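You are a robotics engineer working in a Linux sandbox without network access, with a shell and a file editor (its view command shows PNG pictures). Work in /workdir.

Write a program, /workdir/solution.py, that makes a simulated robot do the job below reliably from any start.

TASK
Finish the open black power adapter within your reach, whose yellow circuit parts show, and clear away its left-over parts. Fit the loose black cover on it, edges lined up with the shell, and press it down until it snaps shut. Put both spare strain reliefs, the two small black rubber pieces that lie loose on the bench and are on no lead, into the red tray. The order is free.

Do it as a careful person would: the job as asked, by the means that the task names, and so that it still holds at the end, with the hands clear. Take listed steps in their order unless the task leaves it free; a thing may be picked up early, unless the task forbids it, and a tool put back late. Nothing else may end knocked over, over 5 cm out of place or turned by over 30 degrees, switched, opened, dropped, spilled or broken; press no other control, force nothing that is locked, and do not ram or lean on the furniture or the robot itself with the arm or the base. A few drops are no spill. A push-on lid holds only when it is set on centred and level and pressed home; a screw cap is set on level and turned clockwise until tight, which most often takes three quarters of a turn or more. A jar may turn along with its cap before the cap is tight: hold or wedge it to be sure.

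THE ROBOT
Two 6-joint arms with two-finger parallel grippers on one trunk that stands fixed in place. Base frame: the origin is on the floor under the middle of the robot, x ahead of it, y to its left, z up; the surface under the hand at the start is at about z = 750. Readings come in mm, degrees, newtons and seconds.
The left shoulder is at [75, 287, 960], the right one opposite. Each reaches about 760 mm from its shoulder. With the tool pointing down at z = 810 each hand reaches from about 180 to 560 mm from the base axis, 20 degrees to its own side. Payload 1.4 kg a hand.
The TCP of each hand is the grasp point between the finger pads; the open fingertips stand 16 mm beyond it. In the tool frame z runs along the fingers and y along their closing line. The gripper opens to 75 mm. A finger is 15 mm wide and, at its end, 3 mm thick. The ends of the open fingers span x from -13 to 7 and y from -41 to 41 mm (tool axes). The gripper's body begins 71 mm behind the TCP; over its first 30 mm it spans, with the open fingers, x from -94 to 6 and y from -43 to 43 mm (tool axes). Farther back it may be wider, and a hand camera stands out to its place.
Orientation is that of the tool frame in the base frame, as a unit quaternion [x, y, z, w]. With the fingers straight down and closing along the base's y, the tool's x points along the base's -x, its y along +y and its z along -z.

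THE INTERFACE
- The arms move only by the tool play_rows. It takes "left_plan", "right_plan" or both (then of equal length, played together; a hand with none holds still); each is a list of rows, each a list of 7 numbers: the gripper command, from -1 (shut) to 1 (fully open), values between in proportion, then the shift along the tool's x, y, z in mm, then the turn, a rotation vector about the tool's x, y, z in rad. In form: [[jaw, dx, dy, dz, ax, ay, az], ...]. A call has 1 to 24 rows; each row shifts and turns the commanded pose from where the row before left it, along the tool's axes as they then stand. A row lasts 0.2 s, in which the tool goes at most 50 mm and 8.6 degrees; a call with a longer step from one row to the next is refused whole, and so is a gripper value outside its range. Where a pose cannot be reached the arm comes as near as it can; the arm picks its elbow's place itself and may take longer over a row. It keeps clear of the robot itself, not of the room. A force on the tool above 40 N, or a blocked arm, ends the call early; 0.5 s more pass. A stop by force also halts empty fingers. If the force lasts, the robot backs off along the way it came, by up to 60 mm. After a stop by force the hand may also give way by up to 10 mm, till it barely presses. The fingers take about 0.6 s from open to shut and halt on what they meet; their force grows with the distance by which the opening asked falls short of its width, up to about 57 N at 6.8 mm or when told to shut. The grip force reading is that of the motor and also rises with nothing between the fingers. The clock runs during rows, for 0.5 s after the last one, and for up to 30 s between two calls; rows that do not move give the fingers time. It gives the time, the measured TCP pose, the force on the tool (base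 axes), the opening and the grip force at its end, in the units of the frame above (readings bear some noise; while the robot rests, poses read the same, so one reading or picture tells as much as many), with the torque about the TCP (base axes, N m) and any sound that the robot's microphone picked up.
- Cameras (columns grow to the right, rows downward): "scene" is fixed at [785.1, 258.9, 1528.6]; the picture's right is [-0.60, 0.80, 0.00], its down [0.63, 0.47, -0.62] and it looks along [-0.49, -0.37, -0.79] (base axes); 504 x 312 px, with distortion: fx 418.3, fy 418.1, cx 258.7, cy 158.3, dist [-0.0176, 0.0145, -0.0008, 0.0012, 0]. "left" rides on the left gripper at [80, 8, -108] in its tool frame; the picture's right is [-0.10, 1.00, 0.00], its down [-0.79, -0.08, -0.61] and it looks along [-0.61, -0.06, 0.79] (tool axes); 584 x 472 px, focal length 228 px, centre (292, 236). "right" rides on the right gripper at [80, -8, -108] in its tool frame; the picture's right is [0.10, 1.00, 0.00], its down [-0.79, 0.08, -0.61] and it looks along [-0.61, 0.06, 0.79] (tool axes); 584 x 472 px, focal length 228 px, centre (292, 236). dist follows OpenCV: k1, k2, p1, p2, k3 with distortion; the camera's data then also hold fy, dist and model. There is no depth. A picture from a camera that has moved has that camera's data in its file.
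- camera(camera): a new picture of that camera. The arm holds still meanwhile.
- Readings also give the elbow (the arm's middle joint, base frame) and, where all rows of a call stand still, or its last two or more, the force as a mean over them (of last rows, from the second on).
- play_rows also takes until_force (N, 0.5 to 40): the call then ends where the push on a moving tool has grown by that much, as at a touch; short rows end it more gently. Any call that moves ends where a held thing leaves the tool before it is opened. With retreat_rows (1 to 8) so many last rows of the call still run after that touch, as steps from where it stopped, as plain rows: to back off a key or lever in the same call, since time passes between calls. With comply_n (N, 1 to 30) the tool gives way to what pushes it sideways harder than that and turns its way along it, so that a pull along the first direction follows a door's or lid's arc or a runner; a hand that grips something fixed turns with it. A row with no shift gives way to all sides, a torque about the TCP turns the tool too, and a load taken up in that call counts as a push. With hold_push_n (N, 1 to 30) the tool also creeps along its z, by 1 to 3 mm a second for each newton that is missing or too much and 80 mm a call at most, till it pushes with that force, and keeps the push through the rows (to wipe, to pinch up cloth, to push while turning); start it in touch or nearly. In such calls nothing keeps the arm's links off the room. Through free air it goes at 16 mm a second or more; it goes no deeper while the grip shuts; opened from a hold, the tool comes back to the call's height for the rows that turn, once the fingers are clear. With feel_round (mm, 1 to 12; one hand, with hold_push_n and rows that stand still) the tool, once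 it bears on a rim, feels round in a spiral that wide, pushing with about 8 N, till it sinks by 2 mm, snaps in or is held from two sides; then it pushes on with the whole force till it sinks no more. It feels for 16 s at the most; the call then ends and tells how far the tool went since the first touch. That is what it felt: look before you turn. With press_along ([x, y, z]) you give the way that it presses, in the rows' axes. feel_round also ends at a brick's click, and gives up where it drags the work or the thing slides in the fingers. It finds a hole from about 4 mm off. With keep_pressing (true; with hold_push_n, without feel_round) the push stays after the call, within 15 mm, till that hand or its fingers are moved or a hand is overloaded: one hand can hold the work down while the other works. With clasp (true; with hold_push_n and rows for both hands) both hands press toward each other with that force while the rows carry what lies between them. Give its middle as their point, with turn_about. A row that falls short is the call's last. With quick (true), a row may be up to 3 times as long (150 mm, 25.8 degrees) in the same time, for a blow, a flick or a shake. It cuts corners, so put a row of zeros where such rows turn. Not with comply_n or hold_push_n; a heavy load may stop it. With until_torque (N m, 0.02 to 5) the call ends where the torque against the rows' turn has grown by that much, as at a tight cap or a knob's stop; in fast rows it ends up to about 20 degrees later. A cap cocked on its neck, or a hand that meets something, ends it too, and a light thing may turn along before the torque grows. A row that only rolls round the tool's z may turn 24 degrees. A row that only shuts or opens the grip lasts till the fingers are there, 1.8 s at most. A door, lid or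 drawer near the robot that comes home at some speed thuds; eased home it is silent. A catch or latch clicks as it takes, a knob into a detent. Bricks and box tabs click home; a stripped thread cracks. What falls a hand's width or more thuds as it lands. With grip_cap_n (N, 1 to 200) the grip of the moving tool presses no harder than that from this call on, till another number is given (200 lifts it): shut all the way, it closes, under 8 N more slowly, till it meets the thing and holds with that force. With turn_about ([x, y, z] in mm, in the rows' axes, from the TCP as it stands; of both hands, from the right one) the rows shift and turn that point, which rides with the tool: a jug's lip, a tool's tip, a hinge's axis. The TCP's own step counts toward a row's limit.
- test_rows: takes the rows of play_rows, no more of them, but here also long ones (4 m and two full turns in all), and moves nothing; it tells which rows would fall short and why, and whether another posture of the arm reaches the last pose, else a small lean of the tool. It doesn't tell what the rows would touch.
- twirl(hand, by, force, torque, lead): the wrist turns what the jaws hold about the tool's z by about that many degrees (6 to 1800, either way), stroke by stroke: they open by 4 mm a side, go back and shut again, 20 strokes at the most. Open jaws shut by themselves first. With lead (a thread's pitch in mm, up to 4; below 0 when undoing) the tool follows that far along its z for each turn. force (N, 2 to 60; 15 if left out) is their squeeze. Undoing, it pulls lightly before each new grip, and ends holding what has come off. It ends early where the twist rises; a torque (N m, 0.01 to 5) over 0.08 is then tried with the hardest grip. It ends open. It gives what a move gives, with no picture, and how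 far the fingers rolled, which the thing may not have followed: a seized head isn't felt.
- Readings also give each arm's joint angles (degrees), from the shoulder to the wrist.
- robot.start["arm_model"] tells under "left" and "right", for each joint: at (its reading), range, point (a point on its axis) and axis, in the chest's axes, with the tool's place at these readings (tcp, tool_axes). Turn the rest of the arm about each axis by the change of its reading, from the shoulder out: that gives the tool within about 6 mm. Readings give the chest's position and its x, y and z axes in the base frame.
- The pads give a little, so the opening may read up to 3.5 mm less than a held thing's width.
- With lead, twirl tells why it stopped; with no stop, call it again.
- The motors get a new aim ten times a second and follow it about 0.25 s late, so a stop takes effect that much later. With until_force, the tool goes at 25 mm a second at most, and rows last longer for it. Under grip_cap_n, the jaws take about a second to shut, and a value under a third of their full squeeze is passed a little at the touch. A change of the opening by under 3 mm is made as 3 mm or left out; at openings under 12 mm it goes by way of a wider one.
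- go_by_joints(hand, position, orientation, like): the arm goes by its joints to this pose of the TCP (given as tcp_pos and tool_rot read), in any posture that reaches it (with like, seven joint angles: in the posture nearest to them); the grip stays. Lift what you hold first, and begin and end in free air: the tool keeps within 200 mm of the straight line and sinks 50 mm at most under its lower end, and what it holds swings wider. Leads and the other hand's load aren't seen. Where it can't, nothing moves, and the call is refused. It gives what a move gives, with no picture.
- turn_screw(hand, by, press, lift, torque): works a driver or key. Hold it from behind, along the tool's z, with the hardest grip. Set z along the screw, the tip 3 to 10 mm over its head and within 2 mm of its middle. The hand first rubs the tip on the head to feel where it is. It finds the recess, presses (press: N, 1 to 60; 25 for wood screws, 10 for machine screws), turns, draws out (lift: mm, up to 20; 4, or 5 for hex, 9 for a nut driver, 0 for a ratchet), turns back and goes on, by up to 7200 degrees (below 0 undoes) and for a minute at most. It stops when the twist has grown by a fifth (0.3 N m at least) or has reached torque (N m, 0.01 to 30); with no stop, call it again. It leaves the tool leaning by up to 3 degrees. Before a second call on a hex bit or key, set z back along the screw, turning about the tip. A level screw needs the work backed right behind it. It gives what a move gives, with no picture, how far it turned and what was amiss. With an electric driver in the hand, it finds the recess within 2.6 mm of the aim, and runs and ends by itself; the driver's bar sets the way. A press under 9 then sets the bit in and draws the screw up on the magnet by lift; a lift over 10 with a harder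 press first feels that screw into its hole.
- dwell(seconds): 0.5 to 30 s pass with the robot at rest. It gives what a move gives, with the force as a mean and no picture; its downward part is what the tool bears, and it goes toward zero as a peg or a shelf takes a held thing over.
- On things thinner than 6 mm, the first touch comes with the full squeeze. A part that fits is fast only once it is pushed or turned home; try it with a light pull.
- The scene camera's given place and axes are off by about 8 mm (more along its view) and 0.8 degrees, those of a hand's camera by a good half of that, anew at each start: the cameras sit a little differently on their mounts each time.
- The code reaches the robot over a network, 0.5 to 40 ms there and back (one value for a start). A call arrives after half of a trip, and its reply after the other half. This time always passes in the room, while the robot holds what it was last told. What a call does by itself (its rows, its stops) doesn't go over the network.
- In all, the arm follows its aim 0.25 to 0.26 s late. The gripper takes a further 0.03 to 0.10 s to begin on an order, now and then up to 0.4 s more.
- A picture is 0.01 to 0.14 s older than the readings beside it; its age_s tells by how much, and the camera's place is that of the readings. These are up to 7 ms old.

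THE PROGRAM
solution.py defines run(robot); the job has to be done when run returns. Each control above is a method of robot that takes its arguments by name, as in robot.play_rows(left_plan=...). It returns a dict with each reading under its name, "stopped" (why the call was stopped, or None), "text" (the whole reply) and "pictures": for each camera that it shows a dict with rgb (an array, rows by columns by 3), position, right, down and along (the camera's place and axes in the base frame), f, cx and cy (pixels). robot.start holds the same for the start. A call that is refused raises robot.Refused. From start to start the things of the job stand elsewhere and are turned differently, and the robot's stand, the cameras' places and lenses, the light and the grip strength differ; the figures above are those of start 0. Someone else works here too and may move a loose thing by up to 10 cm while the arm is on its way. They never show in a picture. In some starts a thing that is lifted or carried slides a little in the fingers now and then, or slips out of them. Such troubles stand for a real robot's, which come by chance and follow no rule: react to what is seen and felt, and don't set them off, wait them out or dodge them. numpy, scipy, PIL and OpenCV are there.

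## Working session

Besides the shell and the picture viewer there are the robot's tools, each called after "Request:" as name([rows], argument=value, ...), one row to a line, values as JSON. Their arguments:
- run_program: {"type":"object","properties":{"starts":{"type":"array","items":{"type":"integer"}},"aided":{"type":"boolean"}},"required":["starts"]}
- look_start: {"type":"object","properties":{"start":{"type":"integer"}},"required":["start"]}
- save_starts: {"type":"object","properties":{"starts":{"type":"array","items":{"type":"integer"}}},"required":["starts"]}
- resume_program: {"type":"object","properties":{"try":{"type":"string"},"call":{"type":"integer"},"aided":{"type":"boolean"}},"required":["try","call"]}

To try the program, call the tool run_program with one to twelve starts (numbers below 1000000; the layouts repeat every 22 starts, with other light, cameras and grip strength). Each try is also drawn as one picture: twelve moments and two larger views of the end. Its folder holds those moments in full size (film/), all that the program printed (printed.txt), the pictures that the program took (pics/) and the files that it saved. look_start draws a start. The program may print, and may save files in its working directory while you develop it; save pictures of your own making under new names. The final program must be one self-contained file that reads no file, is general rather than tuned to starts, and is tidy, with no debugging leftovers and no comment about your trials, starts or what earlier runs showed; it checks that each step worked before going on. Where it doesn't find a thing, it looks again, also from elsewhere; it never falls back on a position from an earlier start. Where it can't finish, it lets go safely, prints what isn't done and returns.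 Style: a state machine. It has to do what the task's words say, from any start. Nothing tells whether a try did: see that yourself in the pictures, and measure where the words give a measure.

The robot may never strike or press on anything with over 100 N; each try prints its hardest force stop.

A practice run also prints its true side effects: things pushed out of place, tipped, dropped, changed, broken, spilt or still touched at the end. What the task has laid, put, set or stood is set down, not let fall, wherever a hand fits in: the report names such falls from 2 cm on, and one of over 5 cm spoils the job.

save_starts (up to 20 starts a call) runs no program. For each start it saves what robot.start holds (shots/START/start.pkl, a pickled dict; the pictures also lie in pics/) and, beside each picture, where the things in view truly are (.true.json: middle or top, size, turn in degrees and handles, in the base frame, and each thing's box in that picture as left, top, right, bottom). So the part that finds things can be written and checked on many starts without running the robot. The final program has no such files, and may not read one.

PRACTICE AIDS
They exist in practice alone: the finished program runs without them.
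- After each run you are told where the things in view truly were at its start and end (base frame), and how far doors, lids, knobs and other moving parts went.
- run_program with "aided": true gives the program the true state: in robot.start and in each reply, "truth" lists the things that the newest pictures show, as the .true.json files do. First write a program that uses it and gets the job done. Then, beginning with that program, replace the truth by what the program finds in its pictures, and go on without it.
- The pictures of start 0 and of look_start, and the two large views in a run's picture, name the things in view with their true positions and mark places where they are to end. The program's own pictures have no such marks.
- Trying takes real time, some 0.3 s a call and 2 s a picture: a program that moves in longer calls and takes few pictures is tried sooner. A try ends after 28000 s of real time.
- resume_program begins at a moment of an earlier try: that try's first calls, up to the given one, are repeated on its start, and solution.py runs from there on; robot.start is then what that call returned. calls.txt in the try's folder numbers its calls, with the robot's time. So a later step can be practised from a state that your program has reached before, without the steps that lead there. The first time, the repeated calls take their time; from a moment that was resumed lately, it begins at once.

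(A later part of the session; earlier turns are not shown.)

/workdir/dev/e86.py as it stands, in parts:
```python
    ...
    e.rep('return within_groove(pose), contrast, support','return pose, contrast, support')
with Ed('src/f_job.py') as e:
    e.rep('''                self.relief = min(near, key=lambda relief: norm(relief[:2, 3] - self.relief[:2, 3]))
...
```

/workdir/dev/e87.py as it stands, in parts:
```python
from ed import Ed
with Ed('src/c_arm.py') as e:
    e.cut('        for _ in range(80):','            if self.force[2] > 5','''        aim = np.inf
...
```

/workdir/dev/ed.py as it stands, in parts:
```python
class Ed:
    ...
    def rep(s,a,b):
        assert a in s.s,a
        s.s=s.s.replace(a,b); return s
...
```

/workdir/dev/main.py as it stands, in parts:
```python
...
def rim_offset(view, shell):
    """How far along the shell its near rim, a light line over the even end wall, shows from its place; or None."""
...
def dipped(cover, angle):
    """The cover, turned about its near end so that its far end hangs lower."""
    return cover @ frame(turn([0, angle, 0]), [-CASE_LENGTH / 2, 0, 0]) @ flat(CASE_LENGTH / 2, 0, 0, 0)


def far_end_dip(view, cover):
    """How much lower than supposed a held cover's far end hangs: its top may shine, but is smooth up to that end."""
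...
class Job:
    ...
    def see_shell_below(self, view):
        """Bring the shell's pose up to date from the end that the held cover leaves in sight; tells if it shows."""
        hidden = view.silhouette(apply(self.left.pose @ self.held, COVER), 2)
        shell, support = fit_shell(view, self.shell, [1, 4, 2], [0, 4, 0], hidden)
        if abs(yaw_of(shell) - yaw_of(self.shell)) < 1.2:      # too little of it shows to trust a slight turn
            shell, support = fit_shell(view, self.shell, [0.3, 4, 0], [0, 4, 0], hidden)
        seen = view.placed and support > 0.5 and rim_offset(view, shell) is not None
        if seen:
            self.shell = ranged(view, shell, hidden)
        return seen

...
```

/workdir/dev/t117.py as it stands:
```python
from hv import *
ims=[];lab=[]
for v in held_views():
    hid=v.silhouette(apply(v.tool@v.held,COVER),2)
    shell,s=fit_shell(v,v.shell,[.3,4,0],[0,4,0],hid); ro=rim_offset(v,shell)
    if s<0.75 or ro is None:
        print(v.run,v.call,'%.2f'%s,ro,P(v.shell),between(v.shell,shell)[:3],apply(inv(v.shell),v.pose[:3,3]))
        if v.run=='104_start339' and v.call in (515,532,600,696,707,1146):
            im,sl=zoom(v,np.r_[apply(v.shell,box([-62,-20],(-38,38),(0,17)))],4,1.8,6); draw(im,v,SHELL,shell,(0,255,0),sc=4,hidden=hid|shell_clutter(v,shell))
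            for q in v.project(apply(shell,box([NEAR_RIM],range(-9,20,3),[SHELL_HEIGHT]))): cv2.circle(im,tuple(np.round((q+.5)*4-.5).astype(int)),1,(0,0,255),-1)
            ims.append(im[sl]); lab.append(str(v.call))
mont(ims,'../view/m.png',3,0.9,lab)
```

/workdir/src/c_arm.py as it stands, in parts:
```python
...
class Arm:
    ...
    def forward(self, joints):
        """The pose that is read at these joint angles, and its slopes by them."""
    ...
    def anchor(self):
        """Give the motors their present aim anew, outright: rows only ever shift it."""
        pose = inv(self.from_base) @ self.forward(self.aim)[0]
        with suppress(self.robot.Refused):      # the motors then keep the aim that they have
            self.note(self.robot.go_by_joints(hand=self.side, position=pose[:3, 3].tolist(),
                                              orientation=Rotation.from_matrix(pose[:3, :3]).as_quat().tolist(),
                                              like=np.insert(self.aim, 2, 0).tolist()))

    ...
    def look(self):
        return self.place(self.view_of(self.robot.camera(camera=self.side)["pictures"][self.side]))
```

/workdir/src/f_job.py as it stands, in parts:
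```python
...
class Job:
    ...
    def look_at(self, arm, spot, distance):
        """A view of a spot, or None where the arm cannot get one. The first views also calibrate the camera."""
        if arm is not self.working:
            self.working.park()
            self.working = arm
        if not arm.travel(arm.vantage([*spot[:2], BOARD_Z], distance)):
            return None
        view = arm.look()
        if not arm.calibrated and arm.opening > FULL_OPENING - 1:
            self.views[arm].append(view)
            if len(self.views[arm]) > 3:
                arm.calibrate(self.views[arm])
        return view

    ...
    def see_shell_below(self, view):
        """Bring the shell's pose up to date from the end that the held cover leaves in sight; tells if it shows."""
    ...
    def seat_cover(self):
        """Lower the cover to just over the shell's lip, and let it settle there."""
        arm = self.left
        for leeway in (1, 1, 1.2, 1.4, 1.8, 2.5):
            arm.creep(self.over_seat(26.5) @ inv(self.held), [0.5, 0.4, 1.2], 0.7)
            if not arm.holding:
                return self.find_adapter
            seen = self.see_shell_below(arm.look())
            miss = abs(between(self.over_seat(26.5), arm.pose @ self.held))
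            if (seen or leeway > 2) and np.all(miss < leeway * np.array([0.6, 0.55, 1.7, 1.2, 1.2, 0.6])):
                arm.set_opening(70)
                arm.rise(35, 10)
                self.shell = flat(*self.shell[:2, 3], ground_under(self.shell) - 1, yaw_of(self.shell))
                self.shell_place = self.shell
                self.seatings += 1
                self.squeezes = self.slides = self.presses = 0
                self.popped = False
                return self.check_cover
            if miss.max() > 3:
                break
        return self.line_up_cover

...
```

```bash
cd /workdir/dev; sed -n 1,370p ../src/b_vision.py
```

```text
# ---------------------------------------------------------------- pictures

def sample(image, pixels):
    pixels = np.asarray(pixels, np.float32)
    grid = pixels.reshape(-1, pixels.shape[-2], 2)
    values = cv2.remap(image, grid[..., 0], grid[..., 1], cv2.INTER_LINEAR, borderMode=cv2.BORDER_REPLICATE)
    return values.reshape(pixels.shape[:-1] + image.shape[2:])


def disk(size):
    return cv2.getStructuringElement(cv2.MORPH_ELLIPSE, (size, size))


def grown(mask, margin):
    return cv2.dilate(mask.astype(np.uint8), disk(2 * margin + 1)) > 0


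def opened(mask, size):
    return cv2.morphologyEx(mask.astype(np.uint8), cv2.MORPH_OPEN, disk(size)) > 0


def closed(mask, size):
    return cv2.morphologyEx(mask.astype(np.uint8), cv2.MORPH_CLOSE, disk(size)) > 0


def ramp(value, low, high):
    return np.clip((value - low) / (high - low), 0, 1)


def woodiness(rgb):
    r, g, b = np.moveaxis(rgb, -1, 0) + 1
    hue = (g - b) / np.maximum(r - b, 1)
    return ramp((r - b) / (r + b), 0.06, 0.14) * ramp(hue, 0.2, 0.3) * ramp(hue, 0.95, 0.85) * ramp(r, 50, 70)


def redness(rgb):
    r, g, b = np.moveaxis(rgb, -1, 0)
    return ramp((r - np.maximum(1.3 * g, b)) / (r + 20), 0.15, 0.35)


def white_balance(picture):
    """The gains that undo a camera's colour cast: the commonest colour in a view of the room is grey."""
    colours = cv2.GaussianBlur(np.float32(picture["rgb"]), (0, 0), 1.5).reshape(-1, 3)
    colours = np.log(colours[(colours.min(axis=1) > 15) & (colours.max(axis=1) < 250)])
    bins = np.arange(-1.215, 1.22, 0.03)
    counts = np.histogram2d(colours[:, 0] - colours[:, 1], colours[:, 2] - colours[:, 1], bins)[0]
    red, blue = bins[list(np.unravel_index(cv2.GaussianBlur(counts, (0, 0), 1).argmax(), counts.shape))] + 0.015
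    return np.exp([-red, 0, 0.04 - blue])


class View:
    """A picture, the pose of its camera, and the pixels that the hand hides."""

    def __init__(self, picture, gains=1.0):
        self.rgb = np.float32(picture["rgb"] * gains)
        glaring = picture["rgb"][..., 2] > 252
        self.rgb[glaring] = self.rgb[glaring].max(axis=1, keepdims=True)
        self.regain(1)
        self.focal = picture["f"]
        self.centre = np.array([picture["cx"], picture["cy"]]) - 0.5
        axes = np.array([picture["right"], picture["down"], picture["along"]], float).T
        self.pose = frame(Rotation.from_matrix(axes).as_matrix(), picture["position"])
        self.hidden = np.zeros(self.rgb.shape[:2], np.uint8)
        self.near_tray = grown(opened(redness(self.rgb) > 0.5, 7), 7)
        self.placed = False

    def regain(self, gains):
        self.rgb = np.float32(self.rgb * gains)
        r, g, b = np.moveaxis(self.rgb, -1, 0)
        self.warmth = r - b
        # Low on black things alone, also where they shine.
        self.lightness = 0.65 * (r + np.maximum(r - b, 0) + np.maximum(2 * g - r - b, 0))

    @property
    def middle(self):
        """The y along the bench about which the camera sees it."""
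        eye, axis = self.pose[:3, 3], self.pose[:3, 2]
        return np.clip(eye[1] + axis[1] * (eye[2] - BOARD_Z) / max(-axis[2], 0.5), -150, 150)

    def balance(self):
        """Give the boards their usual colour."""
        spots = box((-55, -40, -25, 25, 45, 65), self.middle + np.arange(-300, 300, 10), [BOARD_Z])
        pixels = self.project(spots)
        colours = sample(self.rgb, pixels)[self.shows(pixels)]
        colours = colours[woodiness(colours) > 0.5]
        if len(colours) > 20:
            self.regain(BOARD_COLOUR / np.median(colours, axis=0))

    def project(self, points, pose=None):
        pose = self.pose if pose is None else pose
        local = (points - pose[:3, 3]) @ pose[:3, :3]
        return self.focal * local[..., :2] / np.maximum(local[..., 2:], 1.0) + self.centre

    def rays(self, pixels):
        return np.c_[(pixels - self.centre) / self.focal, np.ones(len(pixels))] @ self.pose[:3, :3].T

    def silhouette(self, points, margin=0):
        """Mask of a convex thing, grown by margin pixels."""
        mask = np.zeros_like(self.hidden)
        pixels = np.clip(self.project(points), -5000, 5000)
        cv2.fillConvexPoly(mask, cv2.convexHull(np.round(pixels).astype(np.int32)), 1)
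        return cv2.dilate(mask, disk(2 * margin + 1)) if margin else mask

    def shows(self, pixels, also_hidden=0):
        rows, columns = self.hidden.shape
        u, v = np.moveaxis(np.round(np.clip(pixels, -9, 9999)).astype(int), -1, 0)
        inside = (u > 2) & (u < columns - 3) & (v > 2) & (v < rows - 3)
        hidden = self.hidden | also_hidden
        return inside & (hidden[np.clip(v, 0, rows - 1), np.clip(u, 0, columns - 1)] == 0)

    def downward_pixels(self):
        """A thin grid of the free pixels that look down, and their rays."""
        rows, columns = self.hidden.shape
        pixels = np.mgrid[6:columns:7, 6:rows:6].reshape(2, -1).T
        rays = self.rays(pixels)
        keep = self.shows(pixels, self.near_tray) & (rays[:, 2] < -0.3 * norm(rays, axis=1))
        return pixels[keep], rays[keep]


class TopView:
    """A picture redrawn on a level plane, one pixel a mm; rows run along x."""

    def __init__(self, view, height, xs=(-220, 220), ys=(-400, 330)):
        self.origin, self.height, self.eye = np.array([xs[0], ys[0]]), height, view.pose[:3, 3]
        self.x, self.y = np.mgrid[xs[0]:xs[1], ys[0]:ys[1]]
        points = np.dstack([self.x, self.y, np.full(self.x.shape, height)])
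        self.pixels = view.project(points)
        self.distance = norm(points - self.eye, axis=2)
        self.valid = view.shows(self.pixels) & (self.eye[2] - height > 0.3 * self.distance)
        self.rgb = sample(view.rgb, self.pixels)

    def at_height(self, points, height):
        """Where the lines of sight through these points come to that height."""
        return self.eye + (points - self.eye) * (height - self.eye[2]) / (points[..., 2:] - self.eye[2])

    def behind(self, image, points):
        """The values of an image of this plane where these points show in it."""
        return sample(np.float32(image), (self.at_height(points, self.height)[..., :2] - self.origin)[..., ::-1])

    def blobs(self, mask):
        """The points (x, y) of each connected part of the mask, the largest first."""
        count, labels = cv2.connectedComponents((mask & self.valid).astype(np.uint8))
        cells = np.argwhere(labels)
        owner = labels[cells[:, 0], cells[:, 1]]
        return sorted((cells[owner == k] + self.origin for k in range(1, count)), key=len, reverse=True)


# ----------------------------------------------------------- model fitting

GLOW = 0.2      # pixels by which a bright ground eats into a dark thing


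def search(score, spread, rounds=10, count=250):
    """The step, of about that spread, with the highest score (cross-entropy method)."""
    random = np.random.default_rng(0)
    spread = np.asarray(spread, float)
    mean, shape = np.zeros(len(spread)), np.eye(len(spread))
    for _ in range(rounds):
        trials = random.multivariate_normal(mean, shape, count)
        best = trials[np.argsort(-score(trials * spread))[:count // 10]]
        shape = 0.7 * (best - mean).T @ (best - mean) / len(best) + 0.15 * shape
        mean = best.mean(axis=0)
    return mean * spread


def robust_fit(residuals, step, spread, scale):
    """Gauss-Newton on residuals in pixels, with a prior of that spread about zero."""
    free = np.flatnonzero(spread)
    prior = (1.5 / np.asarray(spread, float)[free]) ** 2
    step = np.array(step, float)
    for _ in range(4):
        error = residuals(step)
        slope = np.stack([residuals(step + 1e-3 * np.eye(len(step))[k]) - error for k in free], axis=1) / 1e-3
        weighted = slope.T / (1 + (error / scale) ** 2) ** 2
        step[free] -= np.linalg.solve(weighted @ slope + np.diag(prior), weighted @ error + prior * step[free])
    return step


def steepest_rise(image, pixels, normals, reach):
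    """Where the image rises most along each normal, and by how much."""
    if not len(pixels):
        return pixels, np.zeros(0)
    offsets = np.arange(-reach - 1.5, reach + 1.6, 0.5)
    lines = pixels[:, None] + offsets[:, None] * normals[:, None]
    across = (normals[:, ::-1] * [-1, 1])[:, None]
    profile = sum(sample(image, lines + k * across) for k in (-1, 0, 1)) / 3
    rise, offsets = profile[:, 4:] - profile[:, :-4], offsets[3:-3]
    peak = np.argmax(rise[:, 1:-1] * (1 - 0.3 * (offsets / reach) ** 2), axis=1)
    before, top, after = (rise[np.arange(len(peak)), peak + k] for k in range(3))
    shift = offsets[peak] + 0.5 * np.clip(0.5 * (before - after) / np.minimum(before - 2 * top + after, -1e-6), -1, 1)
    return pixels + shift[:, None] * normals, top


def outline(view, shape, pose, spacing=1.5):
    """Points of a convex shape that lie on its outline in the view, and the outward normals."""
    pixels = view.project(apply(pose, shape))
    first = cv2.convexHull(pixels.astype(np.float32), returnPoints=False)[:, 0]
    second = np.roll(first, -1)
    sides = pixels[second] - pixels[first]
    ends = np.r_[0, np.cumsum(norm(sides, axis=1))]
    places = np.linspace(0, ends[-1], int(np.clip(ends[-1] / spacing, 3, 400)), endpoint=False)
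    side = np.searchsorted(ends, places, "right") - 1
    length = np.diff(ends)[side, None]
    share = (places - ends[side])[:, None] / length
    normals = sides[side, ::-1] * [1, -1] / length
    normals *= np.sign(np.sum(normals * (pixels[first[side]] - pixels.mean(axis=0))))
    return shape[first[side]] * (1 - share) + shape[second[side]] * share, normals


def align_outline(view, image, points, normals, pose, spread):
    """Coarse: the pose near the given one at which the image is brighter just outside the outline."""
    soft = cv2.GaussianBlur(image, (0, 0), 1.2)
    arms = points @ pose[:3, :3].T

    def contrast(steps):
        pixels = view.project(arms @ turn(steps[:, 3:]).transpose(0, 2, 1) + pose[:3, 3] + steps[:, None, :3])
        rise = sample(soft, pixels + 2 * normals) - sample(soft, pixels - 2 * normals)
        return np.clip(rise, -30, 70).mean(axis=1)

    return nudged(pose, search(contrast, spread))


def line_normals(view, points, along, toward):
    """The pixels of points on lines that run along one direction, and their normals toward another."""
    pixels = view.project(points)
    normals = (view.project(points + along) - pixels)[:, ::-1] * [-1, 1]
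    normals /= norm(normals, axis=1)[:, None] + 1e-9
    return pixels, normals * np.sign(np.sum(normals * (view.project(points + toward) - pixels), axis=1))[:, None]


def fit_shape(view, shape, pose, spread, coarse=None, hidden=0, image=None):
    """Fit a dark convex thing by its outline; gives its pose and the share of that outline that lies on an edge."""
    image = view.lightness if image is None else image

    def visible_outline(at):
        points, normals = outline(view, shape, at)
        seen = view.shows(view.project(apply(at, points)), hidden)
        return points[seen], normals[seen]

    if len(visible_outline(pose)[0]) < 12:
        return pose, 0.0
    if coarse is not None:
        pose = align_outline(view, image, *visible_outline(pose), pose, coarse)
    step = np.zeros(6)
    for reach in (4, 2.5, 2):
        points, normals = visible_outline(nudged(pose, step))
        edges, rise = steepest_rise(image, view.project(apply(nudged(pose, step), points)), normals, reach)
        clear = rise > 18
        if clear.sum() < 12:
            return pose, 0.0

        def residuals(trial):
            pixels = view.project(apply(nudged(pose, trial), points[clear]))
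            return np.sum((pixels - edges[clear]) * normals[clear], axis=1) - GLOW

        step = robust_fit(residuals, step, spread, reach / 2.5)
    return nudged(pose, step), np.sum(abs(residuals(step)) < 1) / len(points)


# --------------------------------------------------------------- the bench

def wood_layout(x):
    """Weights for where the bench shows wood and where it does not."""
    return 1.0 * ((x > TRIM_EDGE) & (x < BOARDS_FAR)) - 2.5 * (abs(x) < GROOVE_HALF)


def bench_match(view, yaw):
    """How well the wood in a view fits a bench turned by yaw, and that bench's distance."""
    pixels, rays = view.downward_pixels()
    spots = view.pose[:2, 3] + rays[:, :2] * (BOARD_Z - view.pose[2, 3]) / rays[:, 2:]
    votes = (woodiness(view.rgb[pixels[:, 1], pixels[:, 0]]) - 0.4) * (norm(spots, axis=1) < 800)
    bins = np.arange(-800, 801, 4)
    profile = np.histogram(spots @ turn([0, 0, yaw])[:2, 0], bins, weights=votes)[0]
    match = np.correlate(profile, wood_layout(np.arange(-200, 201, 4)), "same")
    return match.max(), bins[match.argmax()] + 2


def find_bench(scene, hand_views):
    """The bench frame in the base frame, roughly, from pictures placed in the base frame."""
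    views = [scene] + hand_views
    yaw = max(range(-69, 70, 3), key=lambda angle: sum(bench_match(view, angle)[0] for view in views))
    yaw = max(yaw + np.arange(-7.0, 8), key=lambda angle: bench_match(scene, angle)[0] - 0.1 * abs(angle - yaw))
    distance = np.median([bench_match(view, yaw)[1] for view in views])
    return flat(distance / np.cos(np.radians(yaw)), 0, 0, yaw)


def align_bench(view, tool, mount, spread):
    """Coarse: the tool pose near the given one at which the wood lies where it should."""
    view.pose = tool @ mount
    pixels, rays = view.downward_pixels()
    votes = woodiness(view.rgb[pixels[:, 1], pixels[:, 0]]) - 0.4
    lever = view.pose[:3, 3] - tool[:3, 3]

    def agreement(steps):
        turns = turn(steps[:, 3:])
        eyes = tool[:3, 3] + steps[:, :3] + turns @ lever
        x = eyes[:, :1] + (BOARD_Z - 2 - eyes[:, 2:]) * (turns[:, 0] @ rays.T) / (turns[:, 2] @ rays.T)
        return wood_layout(x) @ votes - np.sum((steps / np.maximum(spread, 1e-9)) ** 2, axis=1)

    return nudged(tool, search(agreement, spread, rounds=12))


def bench_edges(view, reach):
    """Edge points for the bench's lines: line numbers, model points, pixels, normals; and how many were tried."""
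    along = view.middle + 120 * np.sinh(np.linspace(-2, 2, 160))
    lines = np.repeat(np.arange(len(BENCH_LINES)), len(along))
    x, z, side = BENCH_LINES[lines].T
    points = np.c_[x, np.tile(along, len(BENCH_LINES)), z]
    pixels, normals = line_normals(view, points, [0, 1, 0], side[:, None] * [1, 0, 0])
    seen = view.shows(pixels, view.near_tray) & (apply(inv(view.pose), points)[:, 2] > 20)
    # The boards' near edge is marked by their white face, which shows from the front alone.
    seen &= (x != BOARDS_NEAR) | (view.pose[0, 3] < BOARDS_NEAR - 30)
    edges, rise = steepest_rise(view.warmth, pixels[seen], normals[seen], reach)
    clear = rise > 12
    return lines[seen][clear], points[seen][clear], edges[clear], normals[seen][clear], seen.sum()


def fit_bench(view, tool, mount, spread):
    """Fit the tool pose to the bench's edges; gives it and the share of them that agree."""
    step = np.zeros(6)
    for reach in (7, 4, 2, 2):
        view.pose = nudged(tool, step) @ mount
        lines, points, edges, normals, tried = bench_edges(view, reach)
        if len(lines) < 30:
            return tool, 0.0

        def residuals(trial):
            return np.sum((view.project(points, nudged(tool, trial) @ mount) - edges) * normals, axis=1)

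        step = robust_fit(residuals, step, spread, reach / 2.5)
    agreeing = np.bincount(lines[abs(residuals(step)) < 0.8], minlength=len(BENCH_LINES))
    return nudged(tool, step), agreeing.sum() / tried if np.sum(agreeing >= 8) >= 3 else 0.0


def scene_view(picture, bench):
    """A picture of the fixed camera, placed by the bench's edges."""
    view = View(picture)
    lens = np.array([[picture["f"], 0, view.centre[0]], [0, picture["fy"], view.centre[1]], [0, 0, 1]])
    view = View({**picture, "rgb": cv2.undistort(picture["rgb"], lens, np.asarray(picture["dist"], float))},
                white_balance(picture))
    spread, fixed = np.array([14, 0, 4, 0.5, 0.5, 0.8]), np.eye(4)
    view.pose = fit_bench(view, align_bench(view, inv(bench) @ view.pose, fixed, spread), fixed, spread)[0]
    view.balance()
    return view


def fit_mount(views, mount, opening):
    """The camera's true pose on the hand, from the fingertips in pictures at that opening."""
    view = views[0]
    # The fingers stay dark in all the pictures while what lies behind them changes.
    image = np.max([other.lightness for other in views], axis=0)
    kept, view.pose = view.pose, mount
    tips = [outline(view, fingertip(opening, side), np.eye(4), 1.0) for side in (1, -1)]
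    points, normals = (np.vstack(part) for part in zip(*tips))
    points, normals = points[points[:, 2] > 4], normals[points[:, 2] > 4]
    spread = np.array([5, 5, 7, 0, 0, 0])
    step = between(np.eye(4), align_outline(view, image, points, normals, np.eye(4), spread))
    for reach in (3, 2):
        edges, rise = steepest_rise(image, view.project(points + step[:3]), normals, reach)

        def residuals(trial):
            return np.sum((view.project(points + trial[:3]) - edges) * normals, axis=1) * (rise > 25)

        step = robust_fit(residuals, step, spread, reach / 2.5)
    good = (abs(residuals(step)) < 1) & (rise > 25)
    view.pose = kept
    support = min(good[points[:, 1] > 0].mean(), good[points[:, 1] < 0].mean())
    return frame(mount[:3, :3], mount[:3, 3] - step[:3]), support
```

```bash
cd /workdir/dev; python3 - <<'E'
from ed import *
with Ed('src/c_arm.py') as e:
    e.rep('''        pose = inv(self.from_base) @ self.forward(self.aim)[0]
''','''        pose, self.remainder = inv(self.from_base) @ self.forward(self.aim)[0], np.eye(4)
''')
with Ed('src/f_job.py') as e:
    e.rep('''            seen = self.see_shell_below(arm.look())
            miss =''','''            view = arm.look()
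            dip = far_end_dip(view, arm.pose @ self.held)
            if dip > 1.5:
                self.held = dipped(self.held, dip)
            seen = self.see_shell_below(view)
            miss =''')
E
./build.sh; timeout 500 python3 t117.py | cut -c1-170 | head -70
```

```text
1928 solution.py
094_start265 78 0.71 -2.4868995751603507e-14 [-15.6 -66.2 753.3   0.   -0.4   1.8] [0. 0. 0.] [-156.6    7.6   94.1]
094_start265 92 0.69 -2.4868995751603507e-14 [-15.7 -65.9 753.3   0.   -0.4   1.8] [ 0. -0.  0.] [-148.5    9.    91.4]
094_start265 96 0.72 -2.4868995751603507e-14 [-15.7 -64.8 753.3   0.   -0.4   1.8] [0. 0. 0.] [-151.     8.3   89.2]
094_start265 102 0.71 -2.4868995751603507e-14 [-15.7 -64.8 753.3   0.   -0.4   1.8] [-0. -0.  0.] [-150.5    8.1   87.9]
094_start265 127 0.73 -2.4868995751603507e-14 [-15.5 -66.4 753.3   0.   -0.4   1.8] [0.  1.5 0. ] [-151.4    9.7   76.9]
094_start265 467 0.72 -2.4868995751603507e-14 [ -4.  -69.7 755.1  -0.   -0.1  -1.2] [-0.1 -0.  -0. ] [-144.7    6.1  103.2]
094_start265 483 0.69 -2.4868995751603507e-14 [ -4.1 -69.  755.1  -0.   -0.1  -1.2] [-0. -0. -0.] [-144.7    7.6  102.6]
094_start265 497 0.73 -2.4868995751603507e-14 [ -4.1 -67.1 755.1  -0.   -0.1  -1.2] [-0.1 -0.  -0. ] [-144.5    7.8  103. ]
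094_start266 89 0.73 -2.4868995751603507e-14 [-17.2  22.1 754.2   0.   -0.    1.7] [-0.1 -0.  -0. ] [-129.     5.2  111.2]
094_start268 64 0.50 -2.4868995751603507e-14 [-18.1  59.8 755.7   0.   -0.1   1.9] [ 0.8 -0.2  0. ] [-99.2  11.2 151.3]
094_start270 84 0.55 -2.4868995751603507e-14 [-17.9  96.3 755.7  -0.    0.3   2. ] [0. 0. 0.] [-123.5    9.2  130.5]
094_start270 93 0.58 -2.4868995751603507e-14 [-17.9  96.6 755.7  -0.    0.3   2. ] [-0.1 -0.   0. ] [-120.3    8.5  125.5]
094_start270 116 0.59 -2.4868995751603507e-14 [-18.2  96.8 755.7  -0.    0.3   2. ] [0. 0. 0.] [-119.4    8.6  114.3]
094_start270 119 0.59 -2.4868995751603507e-14 [-18.2  96.9 755.7  -0.    0.3   2. ] [-0.1 -0.2  0. ] [-119.7    8.5  114.4]
094_start275 97 0.69 -2.4868995751603507e-14 [-17.3 109.1 754.4  -0.    0.    1.5] [ 0.1 -1.   0. ] [-133.7    3.7  101.4]
095_start276 71 0.00 -2.4868995751603507e-14 [-17.8  52.  753.9   0.   -0.1   1.8] [ 1.4 -0.   0. ] [-103.6   10.   155.5]
095_start276 110 0.00 -2.4868995751603507e-14 [-16.7  53.9 753.9   0.   -0.    2. ] [ 0.2 -2.4  0. ] [-102.1    9.3  158. ]
095_start276 182 0.00 -2.4868995751603507e-14 [-16.7  52.4 753.9   0.   -0.1   1.9] [0.3 0.  0. ] [-102.     9.1  154.6]
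095_start276 228 0.00 -2.4868995751603507e-14 [-16.6  53.8 753.8   0.   -0.    1.9] [-5.5 -0.2 -0. ] [-103.7    8.5  156.4]
098_start282 152 0.46 -2.4868995751603507e-14 [-19.1  -0.3 754.1  -0.   -0.1  -0. ] [-0.3 -0.1 -0. ] [-115.8    4.6  104.9]
098_start282 166 0.36 -2.4868995751603507e-14 [-19.1  -0.3 754.1  -0.   -0.1  -0. ] [-1.6  0.6 -0. ] [-119.4    8.3  122.2]
098_start282 172 0.49 -2.4868995751603507e-14 [-20.4  -1.9 753.6  -0.   -0.1  -2.4] [-0.2  0.  -0. ] [-117.7    5.2  120.1]
098_start282 194 0.48 -2.4868995751603507e-14 [-20.4  -1.9 753.6  -0.   -0.1  -2.4] [-0.5 -0.4 -0. ] [-118.6    8.3  117.5]
098_start282 196 0.45 -2.4868995751603507e-14 [-20.4  -1.9 753.6  -0.   -0.1  -2.4] [-0.5 -0.4 -0. ] [-118.6    8.4  117.4]
098_start282 243 0.73 -2.4868995751603507e-14 [-21.5  -1.2 754.7   0.   -0.1   0.1] [ 0.   0.1 -0. ] [-127.3   10.2  109. ]
098_start282 254 0.71 -2.4868995751603507e-14 [-21.2  -1.1 754.4   0.   -0.1   0.1] [-0.  0. -0.] [-125.1    9.3  105.6]
098_start282 265 0.47 -2.4868995751603507e-14 [-21.2  -1.1 754.4   0.   -0.1   0.1] [ 0.2 -0.2  0. ] [-125.6    9.3   92.6]
098_start282 272 0.54 -2.4868995751603507e-14 [-21.2  -0.6 754.5   0.   -0.1   0.1] [-0.1 -0.  -0. ] [-124.9    9.2   92.7]
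101_start308 93 0.72 -2.4868995751603507e-14 [-17.6  -7.1 753.5  -0.    0.3   6. ] [-0.  0.  0.] [-126.6    8.2  121.8]
104_start339 515 0.49 -2.4868995751603507e-14 [-25.6 -15.1 754.9   0.   -0.3   3.8] [-0.6  0.2 -0. ] [-151.4   11.3   98.9]
104_start339 532 0.48 -2.4868995751603507e-14 [-25.6 -15.1 754.9   0.   -0.3   3.8] [-0.7  0.8 -0. ] [-152.    10.3   99.5]
104_start339 534 0.49 -2.4868995751603507e-14 [-25.6 -15.1 754.9   0.   -0.3   3.8] [-0.6  0.8 -0. ] [-152.    10.3   99.7]
104_start339 588 0.57 -2.4868995751603507e-14 [-26.5 -14.7 755.    0.   -0.3   3.9] [ 0. -0.  0.] [-152.7   13.7  100.2]
104_start339 600 0.46 -2.4868995751603507e-14 [-26.5 -14.7 755.    0.   -0.3   3.9] [-0.   0.7  0. ] [-151.5   10.2   98.6]
104_start339 604 0.50 -2.4868995751603507e-14 [-26.5 -14.7 755.    0.   -0.3   3.9] [0.  0.6 0. ] [-151.4   10.2   98.5]
104_start339 606 0.49 -2.4868995751603507e-14 [-26.5 -14.7 755.    0.   -0.3   3.9] [-0.   0.6  0. ] [-151.5   10.2   98.6]
104_start339 656 0.50 -2.4868995751603507e-14 [-26.2 -14.9 754.8   0.   -0.3   3.8] [-0. -0.  0.] [-152.2   14.6  101.4]
104_start339 666 0.49 -2.4868995751603507e-14 [-26.2 -14.9 754.8   0.   -0.3   3.8] [ 0.1 -0.2  0. ] [-151.1    9.2  100.7]
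104_start339 668 0.51 -2.4868995751603507e-14 [-26.2 -15.1 754.9   0.   -0.3   3.8] [-0. -0.  0.] [-151.1    9.3  100.7]
104_start339 696 0.45 -2.4868995751603507e-14 [-26.2 -15.1 754.9   0.   -0.3   3.8] [-2.   0.3 -0. ] [-152.3    8.9   86. ]
104_start339 707 0.43 0.09999999999997478 [-26.2 -15.1 754.9   0.   -0.3   3.8] [-2.1  0.5 -0. ] [-151.7    9.2   83.7]
104_start339 709 0.40 -2.4868995751603507e-14 [-26.2 -15.1 754.9   0.   -0.3   3.8] [-2.   0.6 -0. ] [-151.8    9.2   83.8]
104_start339 711 0.42 -2.4868995751603507e-14 [-26.2 -15.1 754.9   0.   -0.3   3.8] [-2.   0.6 -0. ] [-151.9    9.1   83.9]
104_start339 713 0.42 -2.4868995751603507e-14 [-26.2 -15.1 754.9   0.   -0.3   3.8] [-2.   0.5 -0. ] [-152.     9.    83.9]
104_start339 715 0.42 -2.4868995751603507e-14 [-26.2 -15.1 754.9   0.   -0.3   3.8] [-2.   0.7 -0. ] [-152.1    9.1   83.8]
104_start339 1072 0.49 -2.4868995751603507e-14 [-28.3 -12.9 754.2   0.   -0.2   4.2] [1.7 0.  0. ] [-152.4    9.6  100.7]
104_start339 1075 0.49 -2.4868995751603507e-14 [-28.3 -12.9 754.2   0.   -0.2   4.2] [ 1.8 -0.   0. ] [-150.4    9.8  100.9]
104_start339 1077 0.49 -2.4868995751603507e-14 [-28.3 -12.9 754.2   0.   -0.2   4.2] [1.8 0.1 0. ] [-150.4    9.8  101. ]
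104_start339 1146 0.50 -2.4868995751603507e-14 [-26.9 -12.9 754.2   0.   -0.3   4.3] [-0.2 -3.2 -0. ] [-154.    12.4   97.3]
104_start339 1162 0.55 -2.4868995751603507e-14 [-27.1 -18.5 754.5   0.   -0.3   2.4] [ 0. -0.  0.] [-152.    10.5  102.9]
104_start339 1203 0.53 -2.4868995751603507e-14 [-27.4 -25.  754.7   0.   -0.3   0.6] [-0.1 -0.  -0. ] [-152.1   11.2  101.5]
104_start339 1244 0.52 -2.4868995751603507e-14 [-27.7 -29.8 754.9  -0.   -0.3  -1. ] [ 0. -0.  0.] [-148.7   12.6  103.7]
104_start339 1263 0.39 -2.4868995751603507e-14 [-27.7 -29.8 754.9  -0.   -0.3  -1. ] [-0.3 -4.5 -0. ] [-151.7   10.1  102.3]
104_start339 1265 0.45 -2.4868995751603507e-14 [-27.7 -29.8 754.9  -0.   -0.3  -1. ] [-0.2 -4.5 -0. ] [-151.8   10.1  102.5]
104_start339 1577 0.50 -2.4868995751603507e-14 [-28.  -35.4 753.9  -0.   -0.1  -3.5] [ 0.6 -0.7  0. ] [-152.8    9.6   98.9]
104_start339 1599 0.48 -2.4868995751603507e-14 [-28.  -35.4 753.9  -0.   -0.1  -3.5] [ 0.8 -0.2  0. ] [-150.     9.2  100.6]
104_start339 1601 0.40 -2.4868995751603507e-14 [-28.  -35.4 753.9  -0.   -0.1  -3.5] [ 0.8 -0.1  0. ] [-150.1    9.2  100.9]
```

```bash
cd /workdir/dev; python3 - <<'E'
from ed import *
with Ed('src/f_job.py') as e:
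    e.rep("seen = view.placed and support > 0.5 and rim_offset(view, shell) is not None","seen = view.placed and support > 0.35 and rim_offset(view, shell) is not None")
E
rm -f held.pkl; ./build.sh trace.py; awk 'length>120' main.py
```

```text
2055 solution.py
```

Request:
run_program(starts=[339,349,350,351,352,353,354,355], aided=true)

```text
start 339: the program ran to its end; ended at 355 s after 369 calls; force stops 0; side effects: none; picture: runs/105_start339/film.png
truly, at the start (base frame, mm): closed power adapter middle [559.0, 14.0, 772.0], turned -133.0 degrees; spare strain relief middle [440.0, -4.0, 754.0], turned -170.0 degrees; red reject tray middle [579.0, -204.0, 775.0], turned -130.0 degrees; spare strain relief middle [475.0, -38.0, 760.0], turned -170.0 degrees; white rag middle [291.0, -131.0, 762.0], its own corners [[376.0, -111.0, 760.0], [322.0, -137.0, 753.0], [262.0, -226.0, 758.0], [209.0, -41.0, 742.0]], 49% lying open; output lead middle [490.0, 99.0, 756.0]; strain relief middle [506.0, 41.0, 773.0], turned -133.0 degrees; white rag middle [436.0, -364.0, 764.0], its own corners [[517.0, -328.0, 755.0], [457.0, -353.0, 751.0], [336.0, -423.0, 753.0], [435.0, -242.0, 751.0]], 40% lying open; coiled lead middle [542.0, 180.0, 755.0], turned 47.0 degrees; plug lead middle [566.0, 226.0, 752.0]; adapter cover middle [629.0, 78.0, 765.0], turned -135.0 degrees
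truly, at the end (base frame, mm): closed power adapter middle [561.0, 13.0, 772.0], turned -134.0 degrees; spare strain relief middle [527.0, -230.0, 758.0], turned -79.0 degrees; red reject tray middle [579.0, -204.0, 775.0], turned -130.0 degrees; spare strain relief middle [567.0, -221.0, 758.0], turned -81.0 degrees; white rag middle [291.0, -131.0, 762.0], its own corners [[376.0, -111.0, 760.0], [322.0, -137.0, 753.0], [262.0, -226.0, 758.0], [209.0, -41.0, 742.0]], 49% lying open; white rag middle [436.0, -364.0, 764.0], its own corners [[517.0, -328.0, 755.0], [457.0, -353.0, 751.0], [336.0, -423.0, 753.0], [435.0, -242.0, 751.0]], 40% lying open; strain relief middle [508.0, 41.0, 773.0], turned -133.0 degrees; adapter cover middle [561.0, 13.0, 784.0], turned -134.0 degrees
truly, parts that move: desk fan vanes turns from 0 (shut) to 180 (open) degrees: -0 at the start, -0 to -0 on the way, -0 at the end
calls 370 pictures 39

start 349: the program ran to its end; ended at 381 s after 387 calls; force stops 0; side effects: none; picture: runs/105_start349/film.png
truly, at the start (base frame, mm): closed power adapter middle [489.0, 84.0, 772.0], turned -133.0 degrees; spare strain relief middle [398.0, 120.0, 754.0], turned -19.0 degrees; red reject tray middle [564.0, -71.0, 775.0], turned 44.0 degrees; spare strain relief middle [404.0, -96.0, 760.0], turned 32.0 degrees; white rag middle [220.0, -60.0, 762.0], its own corners [[306.0, -40.0, 760.0], [252.0, -66.0, 753.0], [191.0, -156.0, 758.0], [138.0, 30.0, 742.0]], 49% lying open; white rag middle [366.0, -293.0, 764.0], its own corners [[446.0, -257.0, 755.0], [387.0, -282.0, 751.0], [265.0, -352.0, 753.0], [365.0, -171.0, 751.0]], 40% lying open; strain relief middle [435.0, 112.0, 773.0], turned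 -133.0 degrees; output lead middle [419.0, 170.0, 756.0]; coiled lead middle [471.0, 250.0, 755.0], turned 47.0 degrees; plug lead middle [496.0, 296.0, 752.0]; adapter cover middle [559.0, 149.0, 765.0], turned -135.0 degrees; barrel plug middle [547.0, 330.0, 755.0], turned -135.0 degrees
truly, at the end (base frame, mm): closed power adapter middle [488.0, 85.0, 772.0], turned -133.0 degrees; spare strain relief middle [495.0, -150.0, 758.0], turned 110.0 degrees; red reject tray middle [513.0, -135.0, 775.0], turned 43.0 degrees; spare strain relief middle [520.0, -133.0, 758.0], turned -69.0 degrees; white rag middle [366.0, -293.0, 764.0], its own corners [[446.0, -257.0, 755.0], [387.0, -282.0, 751.0], [265.0, -352.0, 753.0], [365.0, -171.0, 751.0]], 40% lying open; white rag middle [220.0, -60.0, 762.0], its own corners [[306.0, -40.0, 760.0], [252.0, -66.0, 753.0], [191.0, -156.0, 758.0], [138.0, 30.0, 742.0]], 49% lying open; plug lead middle [496.0, 296.0, 752.0]; coiled lead middle [471.0, 250.0, 755.0], turned 47.0 degrees; barrel plug middle [547.0, 330.0, 755.0], turned -135.0 degrees; output lead middle [419.0, 170.0, 756.0]; adapter cover middle [488.0, 85.0, 784.0], turned -133.0 degrees
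truly, parts that move: desk fan vanes turns from 0 (shut) to 180 (open) degrees: -0 at the start, -0 to -0 on the way, -0 at the end
calls 388 pictures 43

start 350: the program ran to its end; ended at 448 s after 464 calls; force stops 0; side effects: none; picture: runs/105_start350/film.png
truly, at the start (base frame, mm): closed power adapter middle [453.0, 49.0, 772.0], turned -133.0 degrees; spare strain relief middle [376.0, 169.0, 754.0], turned -77.0 degrees; red reject tray middle [544.0, -127.0, 775.0], turned -134.0 degrees; spare strain relief middle [396.0, 12.0, 760.0], turned -29.0 degrees; output lead middle [384.0, 134.0, 756.0]; white rag middle [185.0, -96.0, 762.0], its own corners [[270.0, -76.0, 760.0], [216.0, -102.0, 753.0], [155.0, -191.0, 758.0], [103.0, -5.0, 742.0]], 49% lying open; strain relief middle [400.0, 77.0, 773.0], turned -133.0 degrees; coiled lead middle [436.0, 215.0, 755.0], turned 47.0 degrees; plug lead middle [460.0, 261.0, 752.0]; white rag middle [330.0, -329.0, 764.0], its own corners [[411.0, -293.0, 755.0], [351.0, -317.0, 751.0], [230.0, -387.0, 753.0], [329.0, -207.0, 751.0]], 40% lying open; adapter cover middle [523.0, 113.0, 765.0], turned -135.0 degrees; barrel plug middle [512.0, 295.0, 755.0], turned -135.0 degrees; aluminium profile middle [672.0, -205.0, 770.0], turned -133.0 degrees
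truly, at the end (base frame, mm): closed power adapter middle [453.0, 49.0, 772.0], turned -133.0 degrees; spare strain relief middle [508.0, -149.0, 758.0], turned -66.0 degrees; red reject tray middle [544.0, -127.0, 775.0], turned -134.0 degrees; spare strain relief middle [547.0, -129.0, 758.0], turned -70.0 degrees; white rag middle [330.0, -329.0, 764.0], its own corners [[411.0, -293.0, 755.0], [351.0, -317.0, 751.0], [230.0, -387.0, 753.0], [329.0, -207.0, 751.0]], 40% lying open; white rag middle [185.0, -96.0, 762.0], its own corners [[270.0, -76.0, 760.0], [216.0, -102.0, 753.0], [155.0, -191.0, 758.0], [103.0, -5.0, 742.0]], 49% lying open; plug lead middle [460.0, 258.0, 752.0]; coiled lead middle [434.0, 213.0, 755.0], turned 44.0 degrees; barrel plug middle [511.0, 294.0, 755.0], turned -137.0 degrees; adapter cover middle [453.0, 49.0, 784.0], turned -133.0 degrees; strain relief middle [400.0, 77.0, 773.0], turned -133.0 degrees; output lead middle [382.0, 134.0, 756.0]; aluminium profile middle [672.0, -205.0, 770.0], turned -133.0 degrees
truly, parts that move: desk fan vanes turns from 0 (shut) to 180 (open) degrees: -0 at the start, -0 to -0 on the way, -0 at the end; desk fan speed dial turns from 0 (shut) to 120 (open) degrees: 0 at the start, 0 to 0 on the way, 0 at the end
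calls 465 pictures 49

start 351: the program ran to its end; ended at 329 s after 337 calls; force stops 0; side effects: none; picture: runs/105_start351/film.png
truly, at the start (base frame, mm): closed power adapter middle [524.0, 49.0, 772.0], turned -133.0 degrees; spare strain relief middle [335.0, -8.0, 754.0], turned -90.0 degrees; red reject tray middle [527.0, -218.0, 775.0], turned 134.0 degrees; spare strain relief middle [410.0, -117.0, 760.0], turned 123.0 degrees; white rag middle [256.0, -96.0, 762.0], its own corners [[341.0, -76.0, 760.0], [287.0, -102.0, 753.0], [226.0, -191.0, 758.0], [174.0, -5.0, 742.0]], 49% lying open; white rag middle [401.0, -329.0, 764.0], its own corners [[482.0, -293.0, 755.0], [422.0, -317.0, 751.0], [301.0, -387.0, 753.0], [400.0, -207.0, 751.0]], 40% lying open; desk fan middle [484.0, 684.0, 879.0], turned 130.0 degrees; strain relief middle [471.0, 77.0, 773.0], turned -133.0 degrees; desk fan vanes middle [523.0, 717.0, 932.0], turned to -0.0 degrees (shut 0.0, open 180.0); plug lead middle [531.0, 261.0, 752.0]; coiled lead middle [506.0, 215.0, 755.0], turned 47.0 degrees; barrel plug middle [582.0, 295.0, 755.0], turned -135.0 degrees; output lead middle [455.0, 134.0, 756.0]; desk fan cord middle [295.0, 771.0, 727.0]
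truly, at the end (base frame, mm): closed power adapter middle [523.0, 48.0, 772.0], turned -133.0 degrees; spare strain relief middle [533.0, -218.0, 758.0], turned -81.0 degrees; red reject tray middle [527.0, -219.0, 775.0], turned 134.0 degrees; spare strain relief middle [507.0, -213.0, 758.0], turned 100.0 degrees; white rag middle [401.0, -329.0, 764.0], its own corners [[482.0, -293.0, 755.0], [422.0, -317.0, 751.0], [301.0, -387.0, 753.0], [400.0, -207.0, 751.0]], 40% lying open; white rag middle [256.0, -96.0, 762.0], its own corners [[341.0, -76.0, 760.0], [287.0, -102.0, 753.0], [226.0, -191.0, 758.0], [174.0, -5.0, 742.0]], 49% lying open; plug lead middle [531.0, 261.0, 752.0]; adapter cover middle [523.0, 48.0, 784.0], turned -133.0 degrees; coiled lead middle [506.0, 215.0, 755.0], turned 47.0 degrees; strain relief middle [470.0, 77.0, 773.0], turned -133.0 degrees; blue parts bin middle [538.0, -537.0, 1285.0], turned -135.0 degrees
truly, parts that move: desk fan vanes turns from 0 (shut) to 180 (open) degrees: -0 at the start, -0 to -0 on the way, -0 at the end
calls 338 pictures 39

start 352: the program ran to its end; ended at 359 s after 366 calls; force stops 0; side effects: none; picture: runs/105_start352/film.png
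truly, at the start (base frame, mm): closed power adapter middle [489.0, 14.0, 772.0], turned -133.0 degrees; spare strain relief middle [321.0, 74.0, 754.0], turned -130.0 degrees; red reject tray middle [573.0, -148.0, 775.0], turned -135.0 degrees; spare strain relief middle [376.0, -85.0, 760.0], turned 163.0 degrees; white rag middle [220.0, -131.0, 762.0], its own corners [[306.0, -111.0, 760.0], [252.0, -137.0, 753.0], [191.0, -226.0, 758.0], [138.0, -41.0, 742.0]], 49% lying open; strain relief middle [435.0, 41.0, 773.0], turned -133.0 degrees; output lead middle [420.0, 99.0, 756.0]; white rag middle [366.0, -364.0, 764.0], its own corners [[446.0, -328.0, 755.0], [387.0, -353.0, 751.0], [265.0, -423.0, 753.0], [365.0, -242.0, 751.0]], 40% lying open; coiled lead middle [471.0, 180.0, 755.0], turned 47.0 degrees; plug lead middle [496.0, 226.0, 752.0]; adapter cover middle [559.0, 78.0, 765.0], turned -135.0 degrees; barrel plug middle [547.0, 260.0, 755.0], turned -135.0 degrees
truly, at the end (base frame, mm): closed power adapter middle [490.0, 11.0, 772.0], turned -133.0 degrees; spare strain relief middle [539.0, -172.0, 758.0], turned 106.0 degrees; red reject tray middle [574.0, -147.0, 775.0], turned -135.0 degrees; spare strain relief middle [566.0, -161.0, 758.0], turned 105.0 degrees; white rag middle [366.0, -364.0, 764.0], its own corners [[446.0, -328.0, 755.0], [387.0, -353.0, 751.0], [265.0, -423.0, 753.0], [365.0, -242.0, 751.0]], 40% lying open; white rag middle [220.0, -131.0, 762.0], its own corners [[306.0, -111.0, 760.0], [252.0, -137.0, 753.0], [191.0, -226.0, 758.0], [138.0, -41.0, 742.0]], 49% lying open; adapter cover middle [490.0, 11.0, 784.0], turned -133.0 degrees; strain relief middle [437.0, 39.0, 773.0], turned -134.0 degrees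; plug lead middle [496.0, 226.0, 752.0]; coiled lead middle [471.0, 180.0, 755.0], turned 47.0 degrees; barrel plug middle [547.0, 260.0, 755.0], turned -135.0 degrees
truly, parts that move: desk fan vanes turns from 0 (shut) to 180 (open) degrees: -0 at the start, -0 to -0 on the way, -0 at the end
calls 367 pictures 39

start 353: the program ran to its end; ended at 340 s after 353 calls; force stops 0; side effects: none; picture: runs/105_start353/film.png
truly, at the start (base frame, mm): closed power adapter middle [524.0, -22.0, 772.0], turned -133.0 degrees; spare strain relief middle [417.0, -7.0, 754.0], turned -98.0 degrees; red reject tray middle [634.0, -153.0, 775.0], turned 42.0 degrees; spare strain relief middle [453.0, -84.0, 760.0], turned 22.0 degrees; white rag middle [256.0, -166.0, 762.0], its own corners [[341.0, -146.0, 760.0], [287.0, -172.0, 753.0], [226.0, -262.0, 758.0], [174.0, -76.0, 742.0]], 49% lying open; output lead middle [455.0, 64.0, 756.0]; strain relief middle [471.0, 6.0, 773.0], turned -133.0 degrees; coiled lead middle [506.0, 144.0, 755.0], turned 47.0 degrees; white rag middle [401.0, -399.0, 764.0], its own corners [[482.0, -363.0, 755.0], [422.0, -388.0, 751.0], [301.0, -458.0, 753.0], [400.0, -277.0, 751.0]], 40% lying open; plug lead middle [531.0, 190.0, 752.0]; adapter cover middle [594.0, 43.0, 765.0], turned -135.0 degrees; barrel plug middle [583.0, 224.0, 755.0], turned -135.0 degrees
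truly, at the end (base frame, mm): closed power adapter middle [526.0, -23.0, 772.0], turned -133.0 degrees; spare strain relief middle [623.0, -168.0, 758.0], turned -75.0 degrees; red reject tray middle [637.0, -153.0, 775.0], turned 42.0 degrees; spare strain relief middle [645.0, -202.0, 758.0], turned -80.0 degrees; white rag middle [256.0, -166.0, 762.0], its own corners [[341.0, -146.0, 760.0], [287.0, -172.0, 753.0], [226.0, -262.0, 758.0], [174.0, -76.0, 742.0]], 49% lying open; white rag middle [401.0, -399.0, 764.0], its own corners [[482.0, -363.0, 755.0], [422.0, -388.0, 751.0], [301.0, -458.0, 753.0], [400.0, -277.0, 751.0]], 40% lying open; strain relief middle [473.0, 5.0, 773.0], turned -133.0 degrees; adapter cover middle [526.0, -23.0, 784.0], turned -133.0 degrees; output lead middle [456.0, 63.0, 756.0]
truly, parts that move: desk fan vanes turns from 0 (shut) to 180 (open) degrees: -0 at the start, -0 to -0 on the way, -0 at the end; desk fan speed dial turns from 0 (shut) to 120 (open) degrees: 0 at the start, 0 to 0 on the way, 0 at the end
calls 354 pictures 37

start 354: the program ran to its end; ended at 346 s after 357 calls; force stops 0; side effects: none; picture: runs/105_start354/film.png
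truly, at the start (base frame, mm): closed power adapter middle [489.0, 14.0, 772.0], turned -133.0 degrees; spare strain relief middle [350.0, 16.0, 754.0], turned -160.0 degrees; red reject tray middle [666.0, -82.0, 775.0], turned -133.0 degrees; spare strain relief middle [465.0, -124.0, 760.0], turned -41.0 degrees; white rag middle [220.0, -131.0, 762.0], its own corners [[306.0, -111.0, 760.0], [252.0, -137.0, 753.0], [191.0, -226.0, 758.0], [138.0, -41.0, 742.0]], 49% lying open; output lead middle [420.0, 99.0, 756.0]; strain relief middle [435.0, 41.0, 773.0], turned -133.0 degrees; coiled lead middle [471.0, 180.0, 755.0], turned 47.0 degrees; plug lead middle [496.0, 226.0, 752.0]; white rag middle [366.0, -364.0, 764.0], its own corners [[446.0, -328.0, 755.0], [387.0, -353.0, 751.0], [265.0, -423.0, 753.0], [365.0, -242.0, 751.0]], 40% lying open; adapter cover middle [559.0, 78.0, 765.0], turned -135.0 degrees; barrel plug middle [547.0, 260.0, 755.0], turned -135.0 degrees
truly, at the end (base frame, mm): closed power adapter middle [491.0, 12.0, 772.0], turned -133.0 degrees; spare strain relief middle [668.0, -92.0, 758.0], turned 111.0 degrees; red reject tray middle [670.0, -81.0, 775.0], turned -133.0 degrees; spare strain relief middle [646.0, -84.0, 758.0], turned -144.0 degrees; white rag middle [366.0, -364.0, 764.0], its own corners [[446.0, -328.0, 755.0], [387.0, -353.0, 751.0], [265.0, -423.0, 753.0], [365.0, -242.0, 751.0]], 40% lying open; white rag middle [220.0, -131.0, 762.0], its own corners [[306.0, -111.0, 760.0], [252.0, -137.0, 753.0], [191.0, -226.0, 758.0], [138.0, -41.0, 742.0]], 49% lying open; adapter cover middle [491.0, 12.0, 784.0], turned -133.0 degrees; strain relief middle [438.0, 40.0, 773.0], turned -133.0 degrees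; plug lead middle [496.0, 226.0, 752.0]; coiled lead middle [471.0, 180.0, 755.0], turned 47.0 degrees; output lead middle [421.0, 98.0, 756.0]; barrel plug middle [547.0, 260.0, 755.0], turned -135.0 degrees
truly, parts that move: desk fan vanes turns from 0 (shut) to 180 (open) degrees: -0 at the start, -0 to -0 on the way, -0 at the end; desk fan speed dial turns from 0 (shut) to 120 (open) degrees: 0 at the start, 0 to 0 on the way, 0 at the end
calls 358 pictures 39

start 355: the program ran to its end; ended at 313 s after 326 calls; force stops 0; side effects: none; picture: runs/105_start355/film.png
truly, at the start (base frame, mm): closed power adapter middle [489.0, 14.0, 772.0], turned -133.0 degrees; spare strain relief middle [322.0, -55.0, 754.0], turned -36.0 degrees; red reject tray middle [559.0, -168.0, 775.0], turned -123.0 degrees; spare strain relief middle [404.0, -131.0, 760.0], turned -50.0 degrees; white rag middle [220.0, -131.0, 762.0], its own corners [[306.0, -111.0, 760.0], [252.0, -137.0, 753.0], [191.0, -226.0, 758.0], [138.0, -41.0, 742.0]], 49% lying open; output lead middle [420.0, 99.0, 756.0]; strain relief middle [435.0, 41.0, 773.0], turned -133.0 degrees; coiled lead middle [471.0, 180.0, 755.0], turned 47.0 degrees; plug lead middle [496.0, 226.0, 752.0]; white rag middle [366.0, -364.0, 764.0], its own corners [[446.0, -328.0, 755.0], [387.0, -353.0, 751.0], [265.0, -423.0, 753.0], [365.0, -242.0, 751.0]], 40% lying open; adapter cover middle [559.0, 78.0, 765.0], turned -135.0 degrees; barrel plug middle [547.0, 260.0, 755.0], turned -135.0 degrees
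truly, at the end (base frame, mm): closed power adapter middle [488.0, 14.0, 772.0], turned -133.0 degrees; spare strain relief middle [538.0, -186.0, 758.0], turned -74.0 degrees; red reject tray middle [559.0, -168.0, 775.0], turned -123.0 degrees; spare strain relief middle [564.0, -167.0, 758.0], turned -76.0 degrees; white rag middle [366.0, -364.0, 764.0], its own corners [[446.0, -328.0, 755.0], [387.0, -353.0, 751.0], [265.0, -423.0, 753.0], [365.0, -242.0, 751.0]], 40% lying open; white rag middle [220.0, -131.0, 762.0], its own corners [[306.0, -111.0, 760.0], [252.0, -137.0, 753.0], [191.0, -226.0, 758.0], [138.0, -41.0, 742.0]], 49% lying open; adapter cover middle [488.0, 14.0, 784.0], turned -133.0 degrees; strain relief middle [435.0, 42.0, 773.0], turned -133.0 degrees; plug lead middle [496.0, 226.0, 752.0]; coiled lead middle [471.0, 180.0, 755.0], turned 47.0 degrees; barrel plug middle [547.0, 260.0, 755.0], turned -135.0 degrees; output lead middle [419.0, 99.0, 756.0]
truly, parts that move: desk fan vanes turns from 0 (shut) to 180 (open) degrees: -0 at the start, -0 to -0 on the way, -0 at the end; desk fan speed dial turns from 0 (shut) to 120 (open) degrees: 0 at the start, 0 to 0 on the way, 0 at the end
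calls 327 pictures 39
```

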